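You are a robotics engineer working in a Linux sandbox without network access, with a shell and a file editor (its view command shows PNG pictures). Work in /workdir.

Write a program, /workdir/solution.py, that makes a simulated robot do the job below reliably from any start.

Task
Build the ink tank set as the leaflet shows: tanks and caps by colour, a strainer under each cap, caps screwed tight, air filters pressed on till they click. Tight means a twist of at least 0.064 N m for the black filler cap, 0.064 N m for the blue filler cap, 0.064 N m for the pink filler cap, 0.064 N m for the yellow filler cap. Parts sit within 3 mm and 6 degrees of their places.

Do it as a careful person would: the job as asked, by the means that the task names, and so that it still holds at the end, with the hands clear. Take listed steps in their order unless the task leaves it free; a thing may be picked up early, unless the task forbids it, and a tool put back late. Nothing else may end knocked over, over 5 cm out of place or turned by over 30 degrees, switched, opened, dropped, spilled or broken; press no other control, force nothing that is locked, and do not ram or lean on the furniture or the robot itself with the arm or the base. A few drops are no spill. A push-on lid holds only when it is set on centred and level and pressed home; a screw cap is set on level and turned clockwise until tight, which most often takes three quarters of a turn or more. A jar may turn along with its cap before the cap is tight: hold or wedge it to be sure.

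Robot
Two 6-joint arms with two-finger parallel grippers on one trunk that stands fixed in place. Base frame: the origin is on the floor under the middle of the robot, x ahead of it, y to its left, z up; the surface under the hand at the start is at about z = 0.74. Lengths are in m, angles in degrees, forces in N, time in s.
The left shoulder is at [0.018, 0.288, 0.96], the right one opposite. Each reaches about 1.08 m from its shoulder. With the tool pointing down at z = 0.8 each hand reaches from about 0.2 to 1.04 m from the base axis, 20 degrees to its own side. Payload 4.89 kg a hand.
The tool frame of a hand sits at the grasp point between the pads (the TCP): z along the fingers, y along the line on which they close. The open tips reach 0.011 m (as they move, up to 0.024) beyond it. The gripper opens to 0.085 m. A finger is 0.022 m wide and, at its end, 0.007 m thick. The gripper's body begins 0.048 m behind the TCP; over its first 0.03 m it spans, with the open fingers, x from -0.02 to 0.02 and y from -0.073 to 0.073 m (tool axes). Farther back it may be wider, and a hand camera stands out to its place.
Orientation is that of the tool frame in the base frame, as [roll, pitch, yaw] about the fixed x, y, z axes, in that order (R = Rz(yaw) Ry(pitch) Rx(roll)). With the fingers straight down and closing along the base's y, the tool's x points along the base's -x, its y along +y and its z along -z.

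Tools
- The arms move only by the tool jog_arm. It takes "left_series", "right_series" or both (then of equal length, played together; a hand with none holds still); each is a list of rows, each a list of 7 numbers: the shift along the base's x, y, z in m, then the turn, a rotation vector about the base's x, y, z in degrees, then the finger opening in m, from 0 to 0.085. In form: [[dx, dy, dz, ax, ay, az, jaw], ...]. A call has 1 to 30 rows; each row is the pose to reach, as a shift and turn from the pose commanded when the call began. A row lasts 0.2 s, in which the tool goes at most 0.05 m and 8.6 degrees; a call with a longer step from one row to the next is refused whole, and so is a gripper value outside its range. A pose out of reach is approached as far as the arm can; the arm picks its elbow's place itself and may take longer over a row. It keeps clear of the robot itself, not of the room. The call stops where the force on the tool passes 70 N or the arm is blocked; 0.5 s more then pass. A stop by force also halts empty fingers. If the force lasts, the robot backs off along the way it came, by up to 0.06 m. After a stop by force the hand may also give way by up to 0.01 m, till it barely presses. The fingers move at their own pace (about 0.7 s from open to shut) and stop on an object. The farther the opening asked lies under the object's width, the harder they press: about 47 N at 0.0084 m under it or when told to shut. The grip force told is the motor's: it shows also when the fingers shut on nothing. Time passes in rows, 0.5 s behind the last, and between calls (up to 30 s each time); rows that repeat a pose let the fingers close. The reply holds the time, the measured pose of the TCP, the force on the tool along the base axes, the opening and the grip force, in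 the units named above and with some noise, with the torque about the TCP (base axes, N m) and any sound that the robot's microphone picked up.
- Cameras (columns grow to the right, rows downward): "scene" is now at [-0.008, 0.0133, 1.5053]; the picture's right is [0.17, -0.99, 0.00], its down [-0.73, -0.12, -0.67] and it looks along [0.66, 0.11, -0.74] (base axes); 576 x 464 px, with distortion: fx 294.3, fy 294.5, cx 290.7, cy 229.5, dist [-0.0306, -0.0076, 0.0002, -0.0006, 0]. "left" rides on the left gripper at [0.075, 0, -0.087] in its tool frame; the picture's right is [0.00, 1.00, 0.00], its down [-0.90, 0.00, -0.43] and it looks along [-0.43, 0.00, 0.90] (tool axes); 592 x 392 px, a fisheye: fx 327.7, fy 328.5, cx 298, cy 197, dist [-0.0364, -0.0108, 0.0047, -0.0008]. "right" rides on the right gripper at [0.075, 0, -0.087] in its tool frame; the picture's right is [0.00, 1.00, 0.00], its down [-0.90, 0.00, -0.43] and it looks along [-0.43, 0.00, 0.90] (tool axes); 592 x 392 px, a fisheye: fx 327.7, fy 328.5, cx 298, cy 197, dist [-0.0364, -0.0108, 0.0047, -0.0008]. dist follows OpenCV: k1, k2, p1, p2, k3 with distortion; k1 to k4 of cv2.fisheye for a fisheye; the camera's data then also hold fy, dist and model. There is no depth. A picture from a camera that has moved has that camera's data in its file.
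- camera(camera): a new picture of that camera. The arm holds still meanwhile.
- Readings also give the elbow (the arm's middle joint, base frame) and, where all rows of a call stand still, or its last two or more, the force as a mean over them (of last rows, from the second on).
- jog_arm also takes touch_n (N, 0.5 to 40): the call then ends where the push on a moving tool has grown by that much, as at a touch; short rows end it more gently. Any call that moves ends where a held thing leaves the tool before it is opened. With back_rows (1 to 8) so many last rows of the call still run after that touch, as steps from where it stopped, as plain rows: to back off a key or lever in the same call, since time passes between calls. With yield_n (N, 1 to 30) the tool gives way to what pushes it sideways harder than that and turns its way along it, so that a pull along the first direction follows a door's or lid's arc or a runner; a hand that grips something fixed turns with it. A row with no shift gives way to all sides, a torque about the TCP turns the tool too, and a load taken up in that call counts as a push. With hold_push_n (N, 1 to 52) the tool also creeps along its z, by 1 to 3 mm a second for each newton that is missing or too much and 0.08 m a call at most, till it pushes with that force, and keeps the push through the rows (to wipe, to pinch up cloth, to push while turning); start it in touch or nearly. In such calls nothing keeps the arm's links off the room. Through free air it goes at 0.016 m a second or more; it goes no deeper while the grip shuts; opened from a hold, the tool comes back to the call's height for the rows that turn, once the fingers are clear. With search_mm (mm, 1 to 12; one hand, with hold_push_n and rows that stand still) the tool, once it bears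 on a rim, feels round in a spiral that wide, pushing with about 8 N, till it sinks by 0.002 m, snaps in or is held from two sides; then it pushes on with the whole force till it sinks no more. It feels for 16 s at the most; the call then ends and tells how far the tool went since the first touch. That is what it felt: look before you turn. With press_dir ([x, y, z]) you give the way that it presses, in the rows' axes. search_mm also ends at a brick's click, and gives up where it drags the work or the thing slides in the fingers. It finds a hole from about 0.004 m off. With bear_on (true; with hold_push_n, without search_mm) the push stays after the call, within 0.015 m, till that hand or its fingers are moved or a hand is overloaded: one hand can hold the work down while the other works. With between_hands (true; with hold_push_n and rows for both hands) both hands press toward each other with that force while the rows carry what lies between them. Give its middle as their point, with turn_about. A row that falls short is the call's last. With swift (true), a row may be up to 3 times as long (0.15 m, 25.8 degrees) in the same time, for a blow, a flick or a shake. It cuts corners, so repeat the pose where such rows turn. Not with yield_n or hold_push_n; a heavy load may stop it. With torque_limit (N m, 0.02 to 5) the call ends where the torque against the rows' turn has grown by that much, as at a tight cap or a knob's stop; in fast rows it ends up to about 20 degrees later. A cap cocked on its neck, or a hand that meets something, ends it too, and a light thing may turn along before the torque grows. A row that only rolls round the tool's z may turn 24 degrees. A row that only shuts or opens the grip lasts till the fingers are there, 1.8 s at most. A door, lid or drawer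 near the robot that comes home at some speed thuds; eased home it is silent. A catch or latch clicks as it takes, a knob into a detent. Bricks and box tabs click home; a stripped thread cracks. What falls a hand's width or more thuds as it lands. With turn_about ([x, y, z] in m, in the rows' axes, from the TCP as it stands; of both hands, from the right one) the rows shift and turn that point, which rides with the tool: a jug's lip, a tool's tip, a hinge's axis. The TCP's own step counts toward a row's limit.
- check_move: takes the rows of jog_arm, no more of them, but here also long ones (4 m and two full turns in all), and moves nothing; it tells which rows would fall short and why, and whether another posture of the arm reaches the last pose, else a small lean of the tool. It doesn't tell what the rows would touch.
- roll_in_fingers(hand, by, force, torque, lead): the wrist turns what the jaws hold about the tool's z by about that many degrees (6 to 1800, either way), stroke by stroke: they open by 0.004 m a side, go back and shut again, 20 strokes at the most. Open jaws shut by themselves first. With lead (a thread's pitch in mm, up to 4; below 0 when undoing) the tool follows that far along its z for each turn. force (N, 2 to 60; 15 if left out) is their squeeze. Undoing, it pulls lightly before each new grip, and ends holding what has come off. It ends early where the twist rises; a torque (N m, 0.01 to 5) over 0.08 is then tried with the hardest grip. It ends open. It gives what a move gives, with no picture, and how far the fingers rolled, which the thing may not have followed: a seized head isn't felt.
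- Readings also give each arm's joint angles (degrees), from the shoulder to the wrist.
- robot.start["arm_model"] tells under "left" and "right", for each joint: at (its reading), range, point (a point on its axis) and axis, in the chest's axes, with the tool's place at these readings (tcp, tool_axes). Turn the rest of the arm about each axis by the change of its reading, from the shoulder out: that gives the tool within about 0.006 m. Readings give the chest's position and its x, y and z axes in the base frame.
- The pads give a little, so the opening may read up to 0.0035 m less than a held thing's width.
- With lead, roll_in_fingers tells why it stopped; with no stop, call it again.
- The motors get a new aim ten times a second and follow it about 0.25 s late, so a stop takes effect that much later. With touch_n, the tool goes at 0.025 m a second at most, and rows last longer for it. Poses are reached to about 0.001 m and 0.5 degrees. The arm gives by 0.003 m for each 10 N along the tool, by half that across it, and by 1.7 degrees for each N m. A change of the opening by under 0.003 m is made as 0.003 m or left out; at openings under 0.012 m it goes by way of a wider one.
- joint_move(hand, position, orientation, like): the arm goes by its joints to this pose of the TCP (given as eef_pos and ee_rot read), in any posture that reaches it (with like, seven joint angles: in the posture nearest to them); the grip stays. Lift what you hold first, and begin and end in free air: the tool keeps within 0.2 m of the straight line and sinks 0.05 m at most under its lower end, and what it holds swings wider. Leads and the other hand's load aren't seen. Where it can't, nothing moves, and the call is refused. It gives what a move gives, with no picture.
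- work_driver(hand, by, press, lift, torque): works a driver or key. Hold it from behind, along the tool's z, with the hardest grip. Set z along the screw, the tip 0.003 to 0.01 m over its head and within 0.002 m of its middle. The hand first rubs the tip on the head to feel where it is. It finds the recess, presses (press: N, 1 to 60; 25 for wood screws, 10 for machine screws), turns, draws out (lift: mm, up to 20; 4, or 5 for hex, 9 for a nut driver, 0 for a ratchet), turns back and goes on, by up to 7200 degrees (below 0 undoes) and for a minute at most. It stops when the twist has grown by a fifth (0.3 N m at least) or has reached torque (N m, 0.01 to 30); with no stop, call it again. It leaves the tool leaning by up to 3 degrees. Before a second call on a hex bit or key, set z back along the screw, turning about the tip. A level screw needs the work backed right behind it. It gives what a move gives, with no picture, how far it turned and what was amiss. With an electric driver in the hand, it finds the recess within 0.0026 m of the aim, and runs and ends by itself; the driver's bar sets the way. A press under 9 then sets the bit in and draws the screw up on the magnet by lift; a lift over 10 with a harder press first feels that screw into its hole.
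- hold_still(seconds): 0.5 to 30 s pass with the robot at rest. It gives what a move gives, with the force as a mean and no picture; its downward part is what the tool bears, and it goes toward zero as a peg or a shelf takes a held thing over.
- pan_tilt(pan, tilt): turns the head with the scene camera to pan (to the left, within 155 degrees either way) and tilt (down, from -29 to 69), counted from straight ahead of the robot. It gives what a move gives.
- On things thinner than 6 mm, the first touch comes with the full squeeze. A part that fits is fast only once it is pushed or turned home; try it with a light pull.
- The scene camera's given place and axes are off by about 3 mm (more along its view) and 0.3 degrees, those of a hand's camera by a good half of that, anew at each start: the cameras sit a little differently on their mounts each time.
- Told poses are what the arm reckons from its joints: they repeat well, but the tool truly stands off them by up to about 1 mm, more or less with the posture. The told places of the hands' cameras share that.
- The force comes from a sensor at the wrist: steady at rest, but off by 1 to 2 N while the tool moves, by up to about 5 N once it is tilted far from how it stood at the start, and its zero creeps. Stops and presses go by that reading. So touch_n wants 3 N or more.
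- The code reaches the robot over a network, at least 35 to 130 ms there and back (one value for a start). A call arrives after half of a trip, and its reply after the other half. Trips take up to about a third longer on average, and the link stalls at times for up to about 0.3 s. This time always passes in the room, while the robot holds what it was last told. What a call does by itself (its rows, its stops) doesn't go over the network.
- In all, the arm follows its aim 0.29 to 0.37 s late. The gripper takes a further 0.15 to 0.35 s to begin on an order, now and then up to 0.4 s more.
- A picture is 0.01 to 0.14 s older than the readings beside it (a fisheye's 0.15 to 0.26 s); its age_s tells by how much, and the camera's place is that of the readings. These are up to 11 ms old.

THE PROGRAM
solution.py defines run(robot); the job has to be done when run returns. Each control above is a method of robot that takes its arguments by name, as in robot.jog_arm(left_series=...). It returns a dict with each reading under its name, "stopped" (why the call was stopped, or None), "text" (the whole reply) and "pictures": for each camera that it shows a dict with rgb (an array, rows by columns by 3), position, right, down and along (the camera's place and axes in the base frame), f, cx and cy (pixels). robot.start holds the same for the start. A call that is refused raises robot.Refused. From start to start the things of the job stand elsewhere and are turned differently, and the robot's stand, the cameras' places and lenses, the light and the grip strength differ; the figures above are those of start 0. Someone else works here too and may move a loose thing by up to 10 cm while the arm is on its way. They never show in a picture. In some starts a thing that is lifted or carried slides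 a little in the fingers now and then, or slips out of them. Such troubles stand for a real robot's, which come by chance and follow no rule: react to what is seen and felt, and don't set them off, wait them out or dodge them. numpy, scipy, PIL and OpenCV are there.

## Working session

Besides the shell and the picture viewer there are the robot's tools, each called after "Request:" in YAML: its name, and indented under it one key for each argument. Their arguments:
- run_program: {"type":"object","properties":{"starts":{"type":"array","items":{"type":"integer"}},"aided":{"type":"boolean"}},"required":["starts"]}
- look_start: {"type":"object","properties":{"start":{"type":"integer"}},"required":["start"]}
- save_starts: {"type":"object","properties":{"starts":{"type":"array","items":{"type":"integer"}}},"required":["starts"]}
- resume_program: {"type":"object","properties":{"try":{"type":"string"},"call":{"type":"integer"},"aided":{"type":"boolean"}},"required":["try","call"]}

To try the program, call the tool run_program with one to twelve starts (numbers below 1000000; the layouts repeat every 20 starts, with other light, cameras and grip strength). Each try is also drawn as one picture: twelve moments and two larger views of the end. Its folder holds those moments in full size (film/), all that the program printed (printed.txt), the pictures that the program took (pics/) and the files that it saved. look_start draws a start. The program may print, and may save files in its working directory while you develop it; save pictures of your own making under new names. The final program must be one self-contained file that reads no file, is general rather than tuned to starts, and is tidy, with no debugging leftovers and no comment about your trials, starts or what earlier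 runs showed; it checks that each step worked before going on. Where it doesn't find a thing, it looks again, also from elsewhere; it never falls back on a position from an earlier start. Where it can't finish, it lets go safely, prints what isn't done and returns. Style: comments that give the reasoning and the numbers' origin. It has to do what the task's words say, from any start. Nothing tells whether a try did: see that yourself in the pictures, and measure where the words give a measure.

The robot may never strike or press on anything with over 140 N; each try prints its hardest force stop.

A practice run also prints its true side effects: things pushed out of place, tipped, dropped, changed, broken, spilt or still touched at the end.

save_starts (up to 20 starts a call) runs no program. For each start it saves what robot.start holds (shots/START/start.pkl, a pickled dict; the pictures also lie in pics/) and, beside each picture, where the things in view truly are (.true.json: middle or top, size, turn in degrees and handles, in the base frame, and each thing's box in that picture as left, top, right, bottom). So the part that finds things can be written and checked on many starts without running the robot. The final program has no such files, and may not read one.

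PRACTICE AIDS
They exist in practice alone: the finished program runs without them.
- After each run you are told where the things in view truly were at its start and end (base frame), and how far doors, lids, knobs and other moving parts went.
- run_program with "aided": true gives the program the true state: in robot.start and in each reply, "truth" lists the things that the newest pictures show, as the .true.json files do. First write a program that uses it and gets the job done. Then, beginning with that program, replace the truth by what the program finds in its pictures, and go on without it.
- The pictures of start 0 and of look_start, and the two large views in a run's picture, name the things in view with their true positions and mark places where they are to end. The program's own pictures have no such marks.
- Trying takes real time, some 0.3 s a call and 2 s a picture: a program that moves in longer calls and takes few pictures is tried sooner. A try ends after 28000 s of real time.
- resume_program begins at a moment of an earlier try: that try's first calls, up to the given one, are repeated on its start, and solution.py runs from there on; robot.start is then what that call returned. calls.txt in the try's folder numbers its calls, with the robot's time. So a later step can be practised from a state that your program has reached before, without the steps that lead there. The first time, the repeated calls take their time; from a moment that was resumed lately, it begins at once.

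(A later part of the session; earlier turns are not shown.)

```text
  #570 r1634 t1194 l insert n12 {'touch_n': 4} -> (698.7 204.5 856.9) y-90.8 l0.2 F[-0.5  1.3  2. ] Tz0.010 w17.1/10.2 g30 ['stopped in row 12 (left hand']
  #571 r1638 t1196 l set_jaw<let_go<insert n3  -> (698.7 204.5 856.9) y-90.8 l0.2 F[-0.3  1.3  1.3] Tz0.020 w29.1/29.1 g0 
  #572 r1639 t1197 l rise<insert n2  -> (698.6 204.4 892.0) y-90.8 l0.2 F[-0.4  1.8  0.2] Tz-0.010 w29.1/29.1 g0 
>> feel ['left', '', ''] cpu 92
  #573 r1640 t1199 l travel<feel<click n2  -> (698.7 204.3 892.1) y-90.8 l0.5 F[-0.3  1.4  0.4] Tz0.000 w0.0/0.0 g30 
  #574 r1641 t1201 l travel<feel<click n4 {'touch_n': 6} -> (698.8 204.3 878.1) y-90.8 l0.5 F[-0.3  1.4  1.1] Tz0.020 w0.0/0.0 g31 
  #575 r1646 t1204 l feel<click n12 {'touch_n': 4} -> (698.6 204.4 868.8) y-90.8 l0.1 F[-0.4  1.6  1.8] Tz0.020 w0.0/0.0 g31 ['stopped in row 12 (left hand']
  #576 r1653 t1206 l feel<click n5 {'hold_push_n': 18} -> (699.4 204.3 868.3) y-90.8 l0.3 F[-2.5  2.5 17. ] Tz0.030 w0.0/0.0 g31 
  #577 r1660 t1207 l feel<click n5 {'hold_push_n': 28} -> (699.7 204.2 868.0) y-90.8 l0.4 F[-3.5  2.9 27.8] Tz0.010 w0.0/0.0 g31 
  #578 r1667 t1209 l feel<click n5 {'hold_push_n': 38} -> (699.7 204.1 866.9) y-90.8 l0.5 F[-6.3  4.1 38.8] Tz0.010 w0.0/0.0 g31 ['heard: snap']
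  #579 r1671 t1210 l rise<feel<click n2  -> (698.8 204.3 886.2) y-90.8 l0.1 F[-0.5  1.6  0.4] Tz0.010 w0.0/0.0 g30 
  #580 r1672 t1211 l rise<feel<click n1  -> (699.7 204.2 891.9) y-90.8 l0.1 F[-0.3  1.5  0.7] Tz0.000 w0.0/0.0 g31 
    height -1.1
>> inspect ['left', 'air filter'] cpu 92
  #581 r1673 t1213 l travel<view_set<inspect n4  -> (698.1 183.9 892.0) y-90.8 l0.1 F[0.  1.7 0.6] Tz-0.010 w0.0/0.0 g31 
  #582 l cam look<look<view_set r1674
    fit confirm<sight<view_set 0.72/950 [ 0.05  0.11 -0.3   0.1   0.17 -0.  ] (619.7 187.2 739.7) y-0.8 l0.2
    fit inspect 0.99/77 [-0.31  0.23  0.45 -0.24  0.1   0.  ] (698.6 204.4 824.5) y-0.8 l0.3
>> free_hands [] cpu 92
  #583 r1677 t1217 l withdraw n13  -> (469.8 599.8 1079.5) y-0.0 l0.2 F[-0.1  1.5  0.8] Tz0.010 w0.0/0.0 g31 
  #584 r1678 t1218 r withdraw n2  -> (470.3 -600.1 1080.5) y0.1 l0.2 F[ 0.2 -0.6  0.7] Tz0.040 w30.0/29.6 g0 
END real 1678 cpu 92 calls 584

start 37: the program ran to its end; ended at 945 s after 474 calls; force stops 0; side effects: none; picture: runs/015_start37/film.png
truly, at the start (base frame, m): tank holder middle [0.561, 0.188, 0.754], turned 161.0 degrees; black ink tank middle [0.426, 0.434, 0.786], turned 2.0 degrees; ink strainer middle [0.599, 0.02, 0.752], turned 16.0 degrees; blue ink tank middle [0.509, 0.308, 0.786], turned -85.0 degrees; ink strainer middle [0.575, -0.044, 0.752], turned -6.0 degrees; pink ink tank middle [0.475, 0.534, 0.786], turned 138.0 degrees; ink strainer middle [0.646, -0.126, 0.752], turned -110.0 degrees; yellow ink tank middle [0.441, 0.338, 0.786], turned -8.0 degrees; ink strainer middle [0.589, -0.234, 0.752], turned 122.0 degrees; tank cover plate middle [0.628, 0.459, 0.754], turned -64.0 degrees; black filler cap middle [0.405, -0.126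, 0.752], turned 62.0 degrees; air filter middle [0.494, 0.069, 0.75], turned 6.0 degrees; blue filler cap middle [0.43, -0.23, 0.752], turned -1.0 degrees; air filter middle [0.567, -0.128, 0.75], turned 109.0 degrees; pink filler cap middle [0.484, -0.023, 0.752], turned 56.0 degrees; air filter middle [0.546, -0.084, 0.75], turned -108.0 degrees
truly, at the end (base frame, m): tank holder middle [0.561, 0.188, 0.754], turned 161.0 degrees; black ink tank middle [0.632, 0.154, 0.794], turned 161.0 degrees; blue ink tank middle [0.583, 0.171, 0.794], turned 161.0 degrees; pink ink tank middle [0.534, 0.188, 0.794], turned 161.0 degrees; yellow ink tank middle [0.484, 0.205, 0.794], turned 161.0 degrees; tank cover plate middle [0.558, 0.179, 0.82], turned 161.0 degrees; black filler cap middle [0.635, 0.165, 0.838], turned 177.0 degrees; air filter middle [0.626, 0.137, 0.834], turned 107.0 degrees; blue filler cap middle [0.586, 0.181, 0.838], turned 115.0 degrees; air filter middle [0.528, 0.171, 0.834], turned -135.0 degrees; pink filler cap middle [0.537, 0.199, 0.838], turned 160.0 degrees; air filter middle [0.577, 0.154, 0.834], turned -7.0 degrees; yellow filler cap middle [0.488, 0.215, 0.838], turned 44.0 degrees; air filter middle [0.478, 0.188, 0.834], turned 173.0 degrees; cover rest middle [0.628, 0.459, 0.746], turned -64.0 degrees
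10.2 g38 
  #457 l cam look<look<view_set r1369
    fit confirm<sight<view_set 0.81/846 [-0.08  0.07  0.04  0.13 -0.07  0.02] (557.8 179.5 740.0) y161.2 l0.2
    fit insert 0.85/20 [ 0.89 -0.32  0.    0.    0.    0.  ] (483.3 205.3 748.0) y161.2 l0.0
  #458 r1370 t919 l travel<insert n2  -> (478.1 188.1 900.2) y71.2 l0.1 F[ 0.6  0.2 -1. ] Tz0.010 w17.7/10.2 g39 
  #459 r1372 t922 l travel<insert n8 {'touch_n': 6} -> (478.2 187.6 866.2) y71.3 l0.1 F[ 0.2  0.1 -0.4] Tz0.020 w17.7/10.2 g38 
  #460 r1380 t924 l insert n13 {'touch_n': 4} -> (478.1 187.4 856.8) y71.3 l0.1 F[0.5 0.3 0.8] Tz0.020 w17.7/10.2 g39 ['stopped in row 12 (left hand']
  #461 r1383 t926 l set_jaw<let_go<insert n3  -> (478.0 187.4 856.8) y71.3 l0.1 F[ 0.7  0.1 -0.4] Tz0.010 w29.9/29.7 g0 
  #462 r1384 t927 l rise<insert n2  -> (478.4 187.6 892.4) y71.3 l0.0 F[ 0.5  0.5 -1.7] Tz0.020 w29.9/29.7 g0 
>> feel ['left', '', ''] cpu 78
  #463 r1385 t929 l travel<feel<click n2  -> (477.7 187.3 892.1) y71.3 l0.1 F[ 1.3  0.5 -1.6] Tz0.000 w0.0/0.0 g39 
  #464 r1386 t930 l travel<feel<click n4 {'touch_n': 6} -> (477.6 187.7 878.1) y71.3 l0.1 F[ 0.4 -0.1 -0.4] Tz0.020 w0.0/0.0 g40 
  #465 r1391 t933 l feel<click n12 {'touch_n': 4} -> (478.0 187.7 868.7) y71.3 l0.1 F[0.5 0.  0.4] Tz0.010 w0.0/0.0 g41 ['stopped in row 12 (left hand']
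  #466 r1397 t935 l feel<click n5 {'hold_push_n': 18} -> (478.2 187.9 868.1) y71.2 l0.3 F[-0.3 -0.7 17. ] Tz0.020 w0.0/0.0 g40 
  #467 r1402 t937 l feel<click n5 {'hold_push_n': 28} -> (478.4 187.6 867.0) y71.3 l0.4 F[-2.1  0.1 26.7] Tz0.040 w0.0/0.0 g40 ['heard: snap']
  #468 r1405 t938 l rise<feel<click n2  -> (477.2 187.9 888.2) y71.3 l0.1 F[ 0.8  0.2 -1.7] Tz0.010 w0.0/0.0 g40 
  #469 r1405 t939 l rise<feel<click n1  -> (477.3 188.1 892.7) y71.2 l0.0 F[ 0.6  0.  -1.7] Tz0.000 w0.0/0.0 g40 
    height -1.0
>> inspect ['left', 'air filter'] cpu 78
  #470 r1406 t940 l travel<view_set<inspect n4  -> (483.5 206.4 892.5) y71.3 l0.1 F[ 0.5 -0.7 -1.5] Tz0.010 w0.0/0.0 g40 
  #471 l cam look<look<view_set r1407
    fit confirm<sight<view_set 0.86/954 [ 0.25 -0.08 -0.06  0.07 -0.14 -0.02] (557.6 179.6 739.9) y161.2 l0.2
    fit inspect 1.00/75 [-0.44  0.21  0.67  0.01  0.12  0.  ] (477.8 187.6 824.7) y161.2 l0.1
>> free_hands [] cpu 78
  #472 r1410 t944 l withdraw n11  -> (469.9 600.2 1080.4) y0.0 l0.4 F[ 0.5 -0.4 -1.8] Tz0.000 w0.0/0.0 g39 
  #473 r1411 t945 r withdraw n2  -> (470.1 -599.9 1080.3) y-0.1 l0.1 F[-0.4  0.2  0.1] Tz0.000 w85.3/85.0 g0 
END real 1411 cpu 78 calls 473

start 38: the program ran to its end; ended at 1060 s after 534 calls; force stops 0; side effects: none; picture: runs/015_start38/film.png
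truly, at the start (base frame, m): tank holder middle [0.611, 0.121, 0.754], turned -18.0 degrees; black ink tank middle [0.527, 0.535, 0.786], turned -90.0 degrees; ink strainer middle [0.63, 0.018, 0.752], turned 108.0 degrees; blue ink tank middle [0.586, 0.306, 0.786], turned 40.0 degrees; ink strainer middle [0.769, 0.046, 0.752], turned 88.0 degrees; pink ink tank middle [0.636, 0.618, 0.786], turned -21.0 degrees; ink strainer middle [0.73, -0.116, 0.753], turned -90.0 degrees; yellow ink tank middle [0.613, 0.466, 0.786], turned 42.0 degrees; ink strainer middle [0.783, -0.24, 0.752], turned -100.0 degrees; tank cover plate middle [0.714, 0.426, 0.754], turned -96.0 degrees; black filler cap middle [0.48, -0.012, 0.752], turned 89.0 degrees; air filter middle [0.467, 0.028, 0.75], turned 1.0 degrees; blue filler cap middle [0.635, -0.202, 0.752], turned -120.0 degrees; air filter middle [0.66, -0.061, 0.75], turned -149.0 degrees; pink filler cap middle [0.575, -0.074, 0.752], turned 85.0 degrees; air filter middle [0.559, -0.033, 0.75], turned -95.0 degrees
truly, at the end (base frame, m): tank holder middle [0.611, 0.12, 0.754], turned -18.0 degrees; black ink tank middle [0.54, 0.153, 0.794], turned -18.0 degrees; blue ink tank middle [0.589, 0.136, 0.794], turned -18.0 degrees; pink ink tank middle [0.639, 0.121, 0.794], turned -18.0 degrees; yellow ink tank middle [0.688, 0.105, 0.794], turned -18.0 degrees; tank cover plate middle [0.614, 0.128, 0.82], turned -18.0 degrees; black filler cap middle [0.536, 0.142, 0.838], turned -154.0 degrees; air filter middle [0.545, 0.17, 0.834], turned 104.0 degrees; blue filler cap middle [0.585, 0.126, 0.838], turned -3.0 degrees; air filter middle [0.694, 0.122, 0.834], turned -45.0 degrees; pink filler cap middle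 [0.635, 0.111, 0.838], turned -173.0 degrees; air filter middle [0.595, 0.153, 0.834], turned 8.0 degrees; yellow filler cap middle [0.684, 0.094, 0.838], turned 6.0 degrees; air filter middle [0.644, 0.138, 0.834], turned 107.0 degrees
ok<look<view_set r1486
    fit confirm<sight<view_set 0.73/1212 [-0.2  -0.24 -0.62  0.01 -0.04  0.42] (612.5 128.1 739.4) y-17.1 l0.0
    fit insert 1.00/20 [ 0.23 -0.36 -0.    0.    0.    0.  ] (687.2 104.8 748.0) y-17.1 l0.0
  #518 r1488 t1033 l travel<insert n2  -> (693.1 121.5 900.0) y72.8 l0.1 F[-0.7  1.1  0.4] Tz0.010 w17.2/10.2 g28 
  #519 r1490 t1036 l travel<insert n8 {'touch_n': 6} -> (693.0 121.4 867.6) y72.8 l0.1 F[-0.4  0.7  0.7] Tz0.030 w17.2/10.2 g29 
  #520 r1497 t1039 l insert n13 {'touch_n': 4} -> (693.0 121.3 857.2) y72.8 l0.1 F[-0.3  0.8  1.3] Tz0.020 w17.2/10.2 g29 ['stopped in row 13 (left hand']
  #521 r1499 t1040 l set_jaw<let_go<insert n3  -> (693.0 121.3 857.2) y72.8 l0.1 F[-0.4  0.7  0.4] Tz0.030 w29.2/29.2 g0 
  #522 r1500 t1042 l rise<insert n2  -> (693.1 121.4 891.9) y72.8 l0.1 F[-0.5  0.7 -0.1] Tz0.010 w29.2/29.2 g0 
>> feel ['left', '', ''] cpu 86
  #523 r1501 t1043 l travel<feel<click n2  -> (693.2 121.4 892.0) y72.8 l0.4 F[-0.6  0.6  0.1] Tz0.000 w0.0/0.0 g35 
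  #524 r1502 t1045 l travel<feel<click n4 {'touch_n': 6} -> (693.1 122.3 878.2) y73.1 l0.2 F[-0.7  0.1  0.7] Tz0.030 w0.0/0.0 g36 
  #525 r1506 t1048 l feel<click n12 {'touch_n': 4} -> (692.8 121.9 868.1) y73.1 l0.1 F[-0.6  0.7  1.6] Tz0.030 w0.0/0.0 g36 ['stopped in row 12 (left hand']
  #526 r1513 t1050 l feel<click n5 {'hold_push_n': 18} -> (693.3 121.5 867.5) y73.1 l0.2 F[-2.   2.1 18.3] Tz0.020 w0.0/0.0 g38 
  #527 r1519 t1051 l feel<click n5 {'hold_push_n': 28} -> (693.7 122.2 866.3) y73.1 l0.3 F[-4.   1.5 29.1] Tz0.040 w0.0/0.0 g38 ['heard: snap']
  #528 r1521 t1052 l rise<feel<click n2  -> (692.6 122.0 886.8) y73.1 l0.1 F[-0.6  0.7  0.2] Tz0.000 w0.0/0.0 g36 
  #529 r1522 t1053 l rise<feel<click n1  -> (694.0 122.5 892.4) y73.1 l0.1 F[-0.9  0.6  0.3] Tz-0.010 w0.0/0.0 g36 
    height -1.7
>> inspect ['left', 'air filter'] cpu 86
  #530 r1523 t1055 l travel<view_set<inspect n4  -> (698.3 140.8 892.4) y73.1 l0.1 F[-1.1  1.   0.2] Tz0.020 w0.0/0.0 g36 
  #531 l cam look<look<view_set r1524
    fit confirm<sight<view_set 0.73/1214 [ 0.12  0.3  -0.36 -0.07 -0.11 -0.48] (612.7 128.4 739.6) y-17.6 l0.1
    fit inspect 0.91/76 [-0.2  -0.17  0.17 -0.06 -0.21  0.  ] (692.5 121.6 824.2) y-17.6 l0.2
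>> free_hands [] cpu 86
  #532 r1527 t1059 l withdraw n14  -> (469.6 600.1 1079.5) y-0.0 l0.2 F[-0.8  0.6  0.3] Tz0.000 w0.0/0.0 g36 
  #533 r1528 t1060 r withdraw n2  -> (470.5 -599.9 1080.0) y0.1 l0.1 F[-0.1  0.3 -0.2] Tz-0.050 w32.4/32.0 g0 
END real 1528 cpu 86 calls 533

start 39: the program ran to its end; ended at 991 s after 513 calls; force stops 0; side effects: none; picture: runs/015_start39/film.png
truly, at the start (base frame, m): tank holder middle [0.664, 0.254, 0.754], turned -98.0 degrees; black ink tank middle [0.514, 0.444, 0.786], turned -131.0 degrees; ink strainer middle [0.605, 0.086, 0.752], turned 50.0 degrees; blue ink tank middle [0.538, 0.233, 0.786], turned 5.0 degrees; ink strainer middle [0.684, 0.002, 0.752], turned -92.0 degrees; pink ink tank middle [0.579, 0.601, 0.786], turned 44.0 degrees; ink strainer middle [0.696, -0.109, 0.752], turned 38.0 degrees; yellow ink tank middle [0.497, 0.343, 0.786], turned -36.0 degrees; ink strainer middle [0.636, -0.193, 0.752], turned 129.0 degrees; tank cover plate middle [0.733, 0.501, 0.754], turned -95.0 degrees; black filler cap middle [0.473, -0.09, 0.752], turned -87.0 degrees; air filter middle [0.661, 0.111, 0.75], turned -44.0 degrees; blue filler cap middle [0.485, -0.24, 0.752], turned -167.0 degrees; air filter middle [0.512, 0.052, 0.75], turned 139.0 degrees; pink filler cap middle [0.471, 0.118, 0.752], turned -20.0 degrees; air filter middle [0.516, -0.123, 0.75], turned -8.0 degrees
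truly, at the end (base frame, m): tank holder middle [0.664, 0.254, 0.754], turned -99.0 degrees; black ink tank middle [0.684, 0.33, 0.794], turned -99.0 degrees; blue ink tank middle [0.676, 0.278, 0.794], turned -99.0 degrees; pink ink tank middle [0.669, 0.227, 0.794], turned -99.0 degrees; yellow ink tank middle [0.661, 0.175, 0.794], turned -99.0 degrees; tank cover plate middle [0.672, 0.252, 0.82], turned -99.0 degrees; black filler cap middle [0.674, 0.332, 0.838], turned -51.0 degrees; air filter middle [0.694, 0.276, 0.834], turned -127.0 degrees; blue filler cap middle [0.665, 0.28, 0.838], turned -130.0 degrees; air filter middle [0.702, 0.327, 0.834], turned 161.0 degrees; pink filler cap middle [0.658, 0.228, 0.838], turned -12.0 degrees; air filter middle [0.687, 0.224, 0.834], turned 15.0 degrees; yellow filler cap middle [0.65, 0.177, 0.838], turned -29.0 degrees; air filter middle [0.679, 0.173, 0.834], turned 26.0 degrees; cover rest middle [0.733, 0.501, 0.746], turned -95.0 degrees
 l cam look<look<view_set r1391
    fit confirm<sight<view_set 0.81/1209 [-0.07 -0.11 -0.54 -0.11  0.01 -0.08] (672.1 253.1 739.5) y-98.4 l0.1
    fit insert 0.90/20 [0.36 0.34 0.   0.   0.   0.  ] (661.0 175.5 748.0) y-98.4 l0.0
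  #497 r1393 t965 l travel<insert n2  -> (678.3 172.6 900.3) y-8.4 l0.4 F[-0.7 -0.1  0. ] Tz-0.050 w17.5/10.2 g33 
  #498 r1395 t967 l travel<insert n8 {'touch_n': 6} -> (678.8 172.5 866.9) y-8.4 l0.4 F[-0.1  0.   0.5] Tz-0.050 w17.5/10.2 g33 
  #499 r1402 t970 l insert n13 {'touch_n': 4} -> (678.8 172.5 857.1) y-8.4 l0.4 F[-0.7 -0.2  1.4] Tz-0.040 w17.5/10.2 g34 ['stopped in row 13 (left hand']
  #500 r1406 t972 l set_jaw<let_go<insert n3  -> (678.8 172.5 857.1) y-8.4 l0.4 F[-0.7  0.3  0.3] Tz-0.050 w29.3/29.5 g0 
  #501 r1407 t973 l rise<insert n2  -> (679.0 172.5 892.4) y-8.4 l0.4 F[-0.5 -0.2 -0.3] Tz-0.060 w29.3/29.5 g0 
>> feel ['left', '', ''] cpu 83
  #502 r1408 t975 l travel<feel<click n2  -> (678.6 173.3 892.3) y-8.4 l0.2 F[-0.6 -0.1 -0.4] Tz-0.040 w0.0/0.0 g34 
  #503 r1409 t976 l travel<feel<click n4 {'touch_n': 6} -> (678.7 173.6 877.9) y-8.4 l0.2 F[-0.2  0.3  0.2] Tz-0.050 w0.0/0.0 g34 
  #504 r1413 t979 l feel<click n12 {'touch_n': 4} -> (679.0 172.8 869.0) y-8.4 l0.2 F[-0.6  0.2  1.5] Tz-0.040 w0.0/0.0 g34 ['stopped in row 11 (left hand']
  #505 r1419 t981 l feel<click n5 {'hold_push_n': 18} -> (679.5 172.3 868.6) y-8.4 l0.6 F[-2.2  0.8 18.9] Tz-0.040 w0.0/0.0 g34 
  #506 r1425 t982 l feel<click n5 {'hold_push_n': 28} -> (679.9 172.8 867.1) y-8.4 l0.7 F[-3.  -0.1 27. ] Tz-0.040 w0.0/0.0 g34 ['heard: snap']
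  #507 r1428 t984 l rise<feel<click n2  -> (678.5 172.9 887.4) y-8.4 l0.2 F[-0.5  0.1  0.1] Tz-0.050 w0.0/0.0 g34 
  #508 r1429 t984 l rise<feel<click n1  -> (678.7 173.0 891.2) y-8.4 l0.2 F[-0.2 -0.3 -0.4] Tz-0.060 w0.0/0.0 g34 
    height -0.9
>> inspect ['left', 'air filter'] cpu 83
  #509 r1430 t986 l travel<view_set<inspect n4  -> (697.9 170.2 891.3) y-8.4 l0.3 F[-0.8 -0.1 -0.1] Tz-0.060 w0.0/0.0 g34 
  #510 l cam look<look<view_set r1431
    fit confirm<sight<view_set 0.83/1202 [ 0.03  0.09 -0.37 -0.11  0.1   0.13] (672.2 253.0 739.6) y-98.3 l0.1
    fit inspect 0.97/72 [ 0.13 -0.1   0.06 -0.06  0.09  0.  ] (678.8 172.9 824.1) y-98.3 l0.1
>> free_hands [] cpu 83
  #511 r1434 t990 l withdraw n13  -> (469.0 599.8 1079.3) y-0.1 l0.2 F[-0.5 -0.1  0.2] Tz-0.050 w0.0/0.0 g34 
  #512 r1434 t991 r withdraw n2  -> (469.7 -599.8 1079.8) y0.0 l0.2 F[-0.1 -0.8 -0.4] Tz0.020 w47.9/48.1 g0 
END real 1434 cpu 83 calls 512

start 40: the program ran to its end; ended at 967 s after 431 calls; force stops 0; side effects: ink tank blue on the floor; picture: runs/015_start40/film.png
truly, at the start (base frame, m): tank holder middle [0.678, 0.155, 0.754], turned -84.0 degrees; black ink tank middle [0.63, 0.548, 0.786], turned 97.0 degrees; ink strainer middle [0.781, -0.078, 0.752], turned 9.0 degrees; blue ink tank middle [0.606, 0.433, 0.786], turned 88.0 degrees; ink strainer middle [0.73, -0.121, 0.752], turned 31.0 degrees; pink ink tank middle [0.796, 0.602, 0.786], turned 67.0 degrees; ink strainer middle [0.692, -0.19, 0.752], turned 135.0 degrees; yellow ink tank middle [0.694, 0.378, 0.786], turned 11.0 degrees; ink strainer middle [0.646, -0.17, 0.752], turned -168.0 degrees; tank cover plate middle [0.814, 0.429, 0.754], turned -97.0 degrees; black filler cap middle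 [0.658, 0.007, 0.752], turned 28.0 degrees; air filter middle [0.787, 0.068, 0.75], turned -91.0 degrees; blue filler cap middle [0.601, -0.275, 0.752], turned -45.0 degrees; air filter middle [0.809, 0.007, 0.75], turned 83.0 degrees; pink filler cap middle [0.562, 0.015, 0.752], turned -165.0 degrees; air filter middle [0.653, -0.07, 0.75], turned 175.0 degrees
truly, at the end (base frame, m): tank holder middle [0.675, 0.153, 0.754], turned -85.0 degrees; black ink tank middle [0.677, 0.231, 0.794], turned -85.0 degrees; ink strainer middle [0.781, -0.078, 0.752], turned 9.0 degrees; blue ink tank middle [0.057, 0.268, 0.018], turned 3.0 degrees; ink strainer middle [0.73, -0.121, 0.752], turned 31.0 degrees; pink ink tank middle [0.796, 0.602, 0.786], turned 67.0 degrees; ink strainer middle [0.692, -0.19, 0.752], turned 135.0 degrees; yellow ink tank middle [0.694, 0.378, 0.786], turned 11.0 degrees; ink strainer middle [0.646, -0.17, 0.752], turned -168.0 degrees; tank cover plate middle [0.814, 0.429, 0.754], turned -97.0 degrees; black filler cap middle [0.658, 0.007, 0.752], turned 28.0 degrees; air filter middle [0.787, 0.068, 0.75], turned -91.0 degrees; blue filler cap middle [0.601, -0.275, 0.752], turned -45.0 degrees; air filter middle [0.809, 0.007, 0.75], turned 83.0 degrees; pink filler cap middle [0.562, 0.015, 0.752], turned -165.0 degrees; air filter middle [0.653, -0.07, 0.75], turned 175.0 degrees
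k cap (561.3 13.6 740.0) y0.0 l0.0
    at blue cap (600.0 -277.2 740.0) y0.0 l0.0
    at black cap (657.3 8.0 740.0) y-0.0 l0.0
    at strainer (691.6 -191.0 740.0) y-0.0 l0.0
    at strainer (729.0 -122.7 740.0) y0.0 l0.0
    at strainer (645.4 -168.6 740.0) y0.0 l0.0
    at strainer (780.3 -79.1 740.0) y-0.0 l0.0
    at air filter (660.5 -285.3 740.0) y0.0 l0.0
    at air filter (808.4 8.4 740.0) y0.0 l0.0
    at air filter (786.5 69.0 740.0) y-0.0 l0.0
    at air filter (653.4 -65.2 740.0) y0.0 l0.0
    at plate stand (813.6 430.5 740.0) y-97.1 l0.0
>> locate [''] cpu 458
    at leaflet (921.1 105.6 739.5) y-98.0 l30.0
    at holder (684.4 154.7 740.0) y-84.6 l0.0
    at cover plate (813.6 430.0 752.0) y-97.2 l0.0
    at yellow tank (694.1 378.6 740.0) y10.7 l0.1
    at pink tank (795.7 605.5 740.0) y68.5 l0.0
    at blue tank None
    at black tank (677.1 232.3 748.0) y-84.6 l0.0
    at strainer rack (830.4 -141.5 740.0) y-89.9 l0.0
    at yellow cap (591.6 -174.8 740.0) y-0.0 l0.0
    at pink cap (561.3 13.6 740.0) y0.0 l0.0
    at blue cap (600.0 -277.2 740.0) y0.0 l0.0
    at black cap (657.3 8.0 740.0) y-0.0 l0.0
    at strainer (691.6 -191.0 740.0) y-0.0 l0.0
    at strainer (729.0 -122.7 740.0) y0.0 l0.0
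    at strainer (645.4 -168.6 740.0) y0.0 l0.0
    at strainer (780.3 -79.1 740.0) y-0.0 l0.0
    at air filter (660.5 -285.3 740.0) y0.0 l0.0
    at air filter (808.4 8.4 740.0) y0.0 l0.0
    at air filter (786.5 69.0 740.0) y-0.0 l0.0
    at air filter (653.4 -65.2 740.0) y0.0 l0.0
    at plate stand (813.6 430.5 740.0) y-97.1 l0.0
Again, since the blue tank can't be found
Stopped: the blue tank can't be found
Not done: blue tank in the blue bay
Not done: pink tank in the pink bay
Not done: yellow tank in the yellow bay
Not done: cover plate 
Not done: strainer in the black bay
Not done: strainer in the blue bay
Not done: strainer in the pink bay
Not done: strainer in the yellow bay
Not done: black cap in the black bay
Not done: blue cap in the blue bay
Not done: pink cap in the pink bay
Not done: yellow cap in the yellow bay
Not done: air filter in the black bay
Not done: air filter in the blue bay
Not done: air filter in the pink bay
Not done: air filter in the yellow bay
>> free_hands [] cpu 463
  #429 r1420 t966 l withdraw n12  -> (469.6 600.0 1079.9) y-0.1 l0.1 F[-0.8  0.1  0.7] Tz0.030 w84.7/85.0 g0 
  #430 r1421 t967 r withdraw n2  -> (469.9 -600.0 1080.2) y-0.1 l0.1 F[0.3 0.  0.6] Tz-0.030 w85.1/85.0 g0 
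END real 1421 cpu 463 calls 430

start 41: the program ran to its end; ended at 355 s after 150 calls; force stops 0; side effects: none; picture: runs/015_start41/film.png
truly, at the start (base frame, m): tank holder middle [0.593, 0.132, 0.754], turned 108.0 degrees; black ink tank middle [0.461, 0.421, 0.786], turned 46.0 degrees; ink strainer middle [0.58, -0.029, 0.752], turned 110.0 degrees; blue ink tank middle [0.399, 0.173, 0.786], turned -176.0 degrees; ink strainer middle [0.7, -0.078, 0.752], turned 113.0 degrees; pink ink tank middle [0.46, 0.536, 0.786], turned -133.0 degrees; ink strainer middle [0.63, -0.216, 0.753], turned -90.0 degrees; yellow ink tank middle [0.389, 0.276, 0.786], turned 50.0 degrees; ink strainer middle [0.7, -0.16, 0.752], turned 5.0 degrees; tank cover plate middle [0.636, 0.409, 0.754], turned -85.0 degrees; black filler cap middle [0.362, -0.163, 0.752], turned -24.0 degrees; air filter middle [0.58, -0.075, 0.75], turned 48.0 degrees; blue filler cap middle [0.394, -0.302, 0.752], turned -83.0 degrees; air filter middle [0.538, -0.039, 0.75], turned 163.0 degrees; pink filler cap middle [0.427, 0.011, 0.752], turned -174.0 degrees; air filter middle [0.449, -0.18, 0.75], turned 136.0 degrees
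truly, at the end (base frame, m): tank holder middle [0.593, 0.132, 0.754], turned 108.0 degrees; black ink tank middle [0.608, 0.054, 0.794], turned 108.0 degrees; ink strainer middle [0.58, -0.029, 0.752], turned 110.0 degrees; blue ink tank middle [0.592, 0.104, 0.794], turned 108.0 degrees; ink strainer middle [0.7, -0.078, 0.752], turned 113.0 degrees; pink ink tank middle [0.631, 0.275, 0.766], turned 88.0 degrees; ink strainer middle [0.63, -0.216, 0.753], turned -90.0 degrees; yellow ink tank middle [0.387, 0.274, 0.786], turned 45.0 degrees; ink strainer middle [0.7, -0.16, 0.752], turned 5.0 degrees; tank cover plate middle [0.636, 0.409, 0.754], turned -85.0 degrees; black filler cap middle [0.362, -0.163, 0.752], turned -24.0 degrees; air filter middle [0.58, -0.075, 0.75], turned 48.0 degrees; blue filler cap middle [0.394, -0.302, 0.752], turned -83.0 degrees; air filter middle [0.538, -0.039, 0.75], turned 163.0 degrees; pink filler cap middle [0.427, 0.011, 0.752], turned -174.0 degrees; air filter middle [0.449, -0.18, 0.75], turned 136.0 degrees
-0.02 -0.  ] (589.8 272.7 758.0) y61.3 l90.0
    fit confirm<sight<pick 0.21/165 [ 0.    2.46 -2.89  1.69 -0.   -0.  ] (583.4 273.1 758.0) y123.0 l90.0
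>> locate [''] cpu 100
    at pink tank None
Again, since the pink tank isn't where it was
>> free_hands [] cpu 103
  #139 r585 t331 l set_jaw<let_go<free_hands n3  -> (644.5 272.7 805.6) y2.1 l0.1 F[0.4 0.2 1. ] Tz0.000 w80.4/80.4 g0 
  #140 r586 t333 l rise<free_hands n3  -> (644.3 272.7 880.8) y2.1 l0.1 F[0.  0.3 0.1] Tz0.000 w80.4/80.4 g0 
>> find ['pink tank'] cpu 103
  #141 r587 t335 l travel<find<fetch n6  -> (586.0 270.5 1000.0) y-1.6 l14.9 F[ 0.3  0.  -0.3] Tz-0.030 w85.3/85.0 g0 
  #142 l cam look<look<find r588
>> locate [''] cpu 103
    at pink tank (586.4 271.1 758.0) y153.4 l90.0
>> relocate ['pink tank'] cpu 105
>> pick ['pink tank', ''] cpu 106
  #143 r594 t341 l travel<pick<relocate n4  -> (644.5 273.3 885.9) y2.2 l0.4 F[0.4 0.3 0.4] Tz0.000 w68.4/68.0 g0 
  #144 r596 t345 l travel<pick<relocate n17 {'touch_n': 6} -> (644.8 273.5 806.2) y2.2 l0.2 F[0.3 0.2 0. ] Tz0.000 w68.4/68.0 g0 
  #145 l cam look<pick<relocate r597
    fit confirm<sight<pick 0.30/164 [-0.01  1.65  3.79  0.9  -0.04 -0.  ] (590.1 272.8 758.0) y6.0 l90.0
    fit confirm<sight<pick 0.22/165 [-0.01  2.06 -2.69  1.64 -0.01 -0.  ] (583.6 273.0 758.0) y62.6 l90.0
>> locate [''] cpu 106
    at pink tank None
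Again, since the pink tank isn't where it was
Stopped: the pink tank isn't where it was
Not done: pink tank in the pink bay
Not done: yellow tank in the yellow bay
Not done: cover plate 
Not done: strainer in the black bay
Not done: strainer in the blue bay
Not done: strainer in the pink bay
Not done: strainer in the yellow bay
Not done: black cap in the black bay
Not done: blue cap in the blue bay
Not done: pink cap in the pink bay
Not done: yellow cap in the yellow bay
Not done: air filter in the black bay
Not done: air filter in the blue bay
Not done: air filter in the pink bay
Not done: air filter in the yellow bay
>> free_hands [] cpu 109
  #146 r602 t350 l set_jaw<let_go<free_hands n3  -> (644.9 273.5 806.3) y1.7 l0.2 F[0.5 0.1 0.3] Tz0.000 w80.4/80.4 g0 
  #147 r602 t351 l rise<free_hands<withdraw n3  -> (644.0 273.4 881.2) y1.7 l0.2 F[0.5 0.4 0.2] Tz0.000 w80.4/80.4 g0 
  #148 r604 t354 l withdraw n11  -> (469.9 599.5 1079.7) y0.2 l0.3 F[ 0.4  0.5 -0.2] Tz-0.010 w80.4/80.4 g0 
  #149 r604 t355 r withdraw n2  -> (470.1 -600.0 1080.1) y-0.1 l0.2 F[-0.7  0.4  0.1] Tz-0.010 w48.0/48.0 g0 
END real 604 cpu 109 calls 149

start 42: the program ran to its end; ended at 1066 s after 544 calls; force stops 0; side effects: none; picture: runs/015_start42/film.png
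truly, at the start (base frame, m): tank holder middle [0.607, 0.163, 0.754], turned -172.0 degrees; black ink tank middle [0.547, 0.522, 0.786], turned 175.0 degrees; ink strainer middle [0.776, 0.006, 0.752], turned 127.0 degrees; blue ink tank middle [0.47, 0.37, 0.786], turned 5.0 degrees; ink strainer middle [0.764, -0.088, 0.752], turned -145.0 degrees; pink ink tank middle [0.443, 0.701, 0.786], turned -75.0 degrees; ink strainer middle [0.735, -0.144, 0.752], turned -158.0 degrees; yellow ink tank middle [0.553, 0.422, 0.786], turned 41.0 degrees; ink strainer middle [0.617, -0.34, 0.752], turned -163.0 degrees; tank cover plate middle [0.721, 0.404, 0.754], turned -112.0 degrees; black filler cap middle [0.574, -0.036, 0.752], turned -82.0 degrees; air filter middle [0.707, 0.041, 0.75], turned 19.0 degrees; blue filler cap middle [0.419, -0.201, 0.752], turned 159.0 degrees; air filter middle [0.612, -0.129, 0.75], turned -85.0 degrees; pink filler cap middle [0.481, -0.108, 0.752], turned -173.0 degrees; air filter middle [0.621, -0.174, 0.75], turned -99.0 degrees
truly, at the end (base frame, m): tank holder middle [0.607, 0.163, 0.754], turned -172.0 degrees; black ink tank middle [0.686, 0.164, 0.794], turned -172.0 degrees; blue ink tank middle [0.634, 0.157, 0.794], turned -173.0 degrees; pink ink tank middle [0.583, 0.15, 0.794], turned -172.0 degrees; yellow ink tank middle [0.531, 0.144, 0.794], turned -173.0 degrees; tank cover plate middle [0.608, 0.154, 0.82], turned -172.0 degrees; black filler cap middle [0.685, 0.175, 0.838], turned -120.0 degrees; air filter middle [0.689, 0.146, 0.834], turned -49.0 degrees; blue filler cap middle [0.633, 0.168, 0.838], turned 124.0 degrees; air filter middle [0.637, 0.139, 0.834], turned -138.0 degrees; pink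 filler cap middle [0.582, 0.161, 0.838], turned 156.0 degrees; air filter middle [0.586, 0.132, 0.834], turned -145.0 degrees; yellow filler cap middle [0.53, 0.155, 0.838], turned -80.0 degrees; air filter middle [0.533, 0.126, 0.834], turned 17.0 degrees
   fit confirm<sight<view_set 0.81/1191 [-0.22 -0.3   0.22  0.05  0.03 -0.  ] (608.5 154.0 740.2) y-172.2 l0.1
    fit insert 0.85/20 [ 0.89 -0.05  0.    0.    0.    0.  ] (530.3 143.4 748.0) y-172.2 l0.0
  #528 r1412 t1040 l travel<insert n2  -> (533.0 125.6 899.9) y-82.3 l0.2 F[-0.3 -0.4  0.7] Tz-0.010 w17.3/10.2 g27 
  #529 r1414 t1042 l travel<insert n8 {'touch_n': 6} -> (532.8 125.8 866.8) y-82.3 l0.2 F[-0.9 -0.6  0. ] Tz0.010 w17.3/10.2 g27 
  #530 r1421 t1045 l insert n13 {'touch_n': 4} -> (533.3 125.8 857.0) y-82.3 l0.2 F[-0.4 -1.   1.4] Tz0.010 w17.3/10.2 g27 ['stopped in row 12 (left hand']
  #531 r1425 t1047 l set_jaw<let_go<insert n3  -> (533.3 125.8 857.0) y-82.3 l0.2 F[-0.5 -0.6  0.8] Tz0.010 w29.2/29.3 g0 
  #532 r1426 t1048 l rise<insert n2  -> (533.1 125.7 892.1) y-82.3 l0.2 F[-0.8 -0.4  0.5] Tz-0.030 w29.2/29.3 g0 
>> feel ['left', '', ''] cpu 77
  #533 r1427 t1050 l travel<feel<click n2  -> (533.0 125.7 892.2) y-82.3 l0.2 F[-1.1 -0.2  0.4] Tz-0.030 w0.0/0.0 g34 
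  #534 r1428 t1051 l travel<feel<click n4 {'touch_n': 6} -> (533.1 125.6 877.8) y-82.3 l0.2 F[-0.7 -0.6  0.8] Tz-0.020 w0.0/0.0 g33 
  #535 r1433 t1054 l feel<click n12 {'touch_n': 4} -> (533.4 125.0 868.9) y-82.3 l0.2 F[-1.1 -0.6  1.9] Tz-0.010 w0.0/0.0 g35 ['stopped in row 12 (left hand']
  #536 r1440 t1056 l feel<click n5 {'hold_push_n': 18} -> (533.8 125.5 868.2) y-82.3 l0.3 F[-0.9 -1.  17.3] Tz-0.010 w0.0/0.0 g34 
  #537 r1446 t1058 l feel<click n5 {'hold_push_n': 28} -> (533.9 125.2 867.1) y-82.3 l0.4 F[-3.  -0.7 28.4] Tz0.010 w0.0/0.0 g35 ['heard: snap']
  #538 r1449 t1058 l rise<feel<click n2  -> (532.7 126.1 888.6) y-82.3 l0.1 F[-0.6 -0.9  0.1] Tz-0.030 w0.0/0.0 g33 
  #539 r1450 t1059 l rise<feel<click n1  -> (532.5 126.1 892.5) y-82.3 l0.1 F[-0.6 -0.6 -0.2] Tz-0.040 w0.0/0.0 g33 
    height -0.9
>> inspect ['left', 'air filter'] cpu 77
  #540 r1451 t1061 l travel<view_set<inspect n4  -> (535.1 106.1 891.8) y-82.3 l0.1 F[-0.2 -0.1  0.9] Tz-0.010 w0.0/0.0 g33 
  #541 l cam look<look<view_set r1452
    fit confirm<sight<view_set 0.78/1205 [ 0.29 -0.1   0.29  0.08  0.01 -0.1 ] (608.2 154.1 740.3) y-172.3 l0.1
    fit inspect 0.99/70 [ 0.05 -0.18  0.25  0.05 -0.03  0.  ] (532.6 126.3 824.3) y-172.3 l0.1
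>> free_hands [] cpu 77
  #542 r1455 t1065 l withdraw n13  -> (469.2 600.1 1080.9) y0.1 l0.4 F[-0.5 -0.6  0.4] Tz-0.020 w0.0/0.0 g33 
  #543 r1456 t1066 r withdraw n2  -> (470.0 -600.4 1079.7) y0.2 l0.2 F[ 0.1 -0.3  0.2] Tz0.000 w32.0/32.4 g0 
END real 1456 cpu 77 calls 543

start 43: the program ran to its end; ended at 1162 s after 561 calls; force stops 0; side effects: none; picture: runs/015_start43/film.png
truly, at the start (base frame, m): tank holder middle [0.811, 0.201, 0.754], turned 54.0 degrees; black ink tank middle [0.661, 0.513, 0.786], turned 101.0 degrees; ink strainer middle [0.884, -0.002, 0.752], turned -11.0 degrees; blue ink tank middle [0.661, 0.393, 0.786], turned 97.0 degrees; ink strainer middle [0.759, -0.141, 0.752], turned 10.0 degrees; pink ink tank middle [0.614, 0.599, 0.786], turned 151.0 degrees; ink strainer middle [0.71, -0.153, 0.752], turned -23.0 degrees; yellow ink tank middle [0.757, 0.462, 0.786], turned -73.0 degrees; ink strainer middle [0.892, -0.151, 0.752], turned 158.0 degrees; tank cover plate middle [0.88, 0.436, 0.754], turned -88.0 degrees; black filler cap middle [0.766, 0.034, 0.752], turned 114.0 degrees; air filter middle [0.637, 0.098, 0.75], turned 147.0 degrees; blue filler cap middle [0.624, -0.139, 0.752], turned 60.0 degrees; air filter middle [0.683, -0.05, 0.75], turned 27.0 degrees; pink filler cap middle [0.605, -0.034, 0.752], turned -27.0 degrees; air filter middle [0.69, -0.211, 0.75], turned 148.0 degrees
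truly, at the end (base frame, m): tank holder middle [0.812, 0.2, 0.754], turned 54.0 degrees; black ink tank middle [0.759, 0.142, 0.794], turned 54.0 degrees; blue ink tank middle [0.79, 0.184, 0.794], turned 54.0 degrees; pink ink tank middle [0.82, 0.226, 0.794], turned 54.0 degrees; yellow ink tank middle [0.851, 0.269, 0.794], turned 54.0 degrees; tank cover plate middle [0.805, 0.205, 0.82], turned 54.0 degrees; black filler cap middle [0.768, 0.135, 0.838], turned 108.0 degrees; air filter middle [0.745, 0.152, 0.834], turned 126.0 degrees; blue filler cap middle [0.799, 0.178, 0.838], turned 54.0 degrees; air filter middle [0.775, 0.195, 0.834], turned 22.0 degrees; pink filler cap middle [0.829, 0.22, 0.838], turned -34.0 degrees; air filter middle [0.836, 0.279, 0.834], turned 142.0 degrees; yellow filler cap middle [0.86, 0.262, 0.838], turned 150.0 degrees; air filter middle [0.805, 0.237, 0.834], turned -74.0 degrees
  fit insert 1.00/20 [ 0.78  0.06 -0.    0.    0.    0.  ] (850.8 268.2 748.0) y54.4 l0.0
  #544 r1617 t1132 l travel<insert n2  -> (835.8 278.6 898.9) y-35.7 l0.4 F[ 0.  -0.4 -1. ] Tz0.060 w17.6/10.2 g27 
  #545 r1619 t1135 l travel<insert n8 {'touch_n': 6} -> (835.9 278.6 866.4) y-35.7 l0.4 F[-0.4 -0.1 -0.3] Tz0.040 w17.6/10.2 g27 
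  #546 r1628 t1138 l insert n13 {'touch_n': 4} -> (836.2 278.6 856.4) y-35.7 l0.4 F[-0.1  0.1  0.6] Tz0.030 w17.6/10.2 g27 ['stopped in row 13 (left hand']
  #547 r1631 t1140 l set_jaw<let_go<insert n3  -> (836.2 278.6 856.4) y-35.7 l0.4 F[ 0.  -0.2  0. ] Tz0.040 w29.9/29.6 g0 
  #548 r1632 t1141 l rise<insert n2  -> (835.8 278.5 892.3) y-35.7 l0.4 F[-0.1 -0.4 -0.6] Tz0.050 w29.9/29.6 g0 
>> feel ['left', '', ''] cpu 86
  #549 r1633 t1143 l travel<feel<click n2  -> (837.0 278.7 892.5) y-35.7 l0.1 F[ 0.1  0.  -0.7] Tz0.020 w0.0/0.0 g35 
  #550 r1634 t1144 l travel<feel<click n4 {'touch_n': 6} -> (836.8 278.7 877.8) y-35.7 l0.2 F[-0.1  0.2 -0.4] Tz0.060 w0.0/0.0 g36 
  #551 r1638 t1147 l feel<click n12 {'touch_n': 4} -> (836.9 278.7 869.4) y-35.7 l0.2 F[-0.3  0.   0.6] Tz0.040 w0.0/0.0 g35 ['stopped in row 11 (left hand']
  #552 r1645 t1149 l feel<click n5 {'hold_push_n': 18} -> (837.1 278.5 868.6) y-35.7 l0.2 F[-2.   0.8 18. ] Tz0.050 w0.0/0.0 g35 
  #553 r1653 t1151 l feel<click n5 {'hold_push_n': 28} -> (837.7 278.6 868.0) y-35.7 l0.4 F[-2.3  1.  26.7] Tz0.040 w0.0/0.0 g35 
  #554 r1659 t1153 l feel<click n5 {'hold_push_n': 38} -> (837.6 278.9 867.1) y-35.7 l0.6 F[-3.5  1.4 38.3] Tz0.040 w0.0/0.0 g35 ['heard: snap']
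  #555 r1663 t1154 l rise<feel<click n2  -> (835.9 278.6 882.7) y-35.7 l0.1 F[-0.5 -0.2 -1.1] Tz0.040 w0.0/0.0 g35 
  #556 r1664 t1155 l rise<feel<click n1  -> (837.3 278.8 892.3) y-35.7 l0.1 F[-0.1 -0.8 -0.5] Tz0.030 w0.0/0.0 g35 
    height -0.9
>> inspect ['left', 'air filter'] cpu 86
  #557 r1665 t1157 l travel<view_set<inspect n4  -> (853.5 267.2 892.1) y-35.7 l0.2 F[ 0.3  0.5 -0.6] Tz0.040 w0.0/0.0 g35 
  #558 l cam look<look<view_set r1666
    fit confirm<sight<view_set 0.82/954 [-0.03 -0.03 -0.17 -0.04  0.15  0.05] (805.0 204.1 739.8) y54.4 l0.2
    fit inspect 0.99/75 [-0.03  0.55  0.46 -0.07 -0.05  0.  ] (836.2 279.1 824.5) y54.4 l0.1
>> free_hands [] cpu 87
  #559 r1669 t1161 l withdraw n14  -> (469.5 599.9 1080.1) y0.1 l0.3 F[ 0.1 -0.7 -0.8] Tz0.040 w0.0/0.0 g34 
  #560 r1670 t1162 r withdraw n2  -> (470.1 -599.8 1080.0) y0.1 l0.1 F[ 0.3 -0.2 -0.2] Tz0.020 w41.0/41.2 g0 
END real 1670 cpu 87 calls 560

start 44: the program ran to its end; ended at 1091 s after 535 calls; force stops 0; side effects: none; picture: runs/015_start44/film.png
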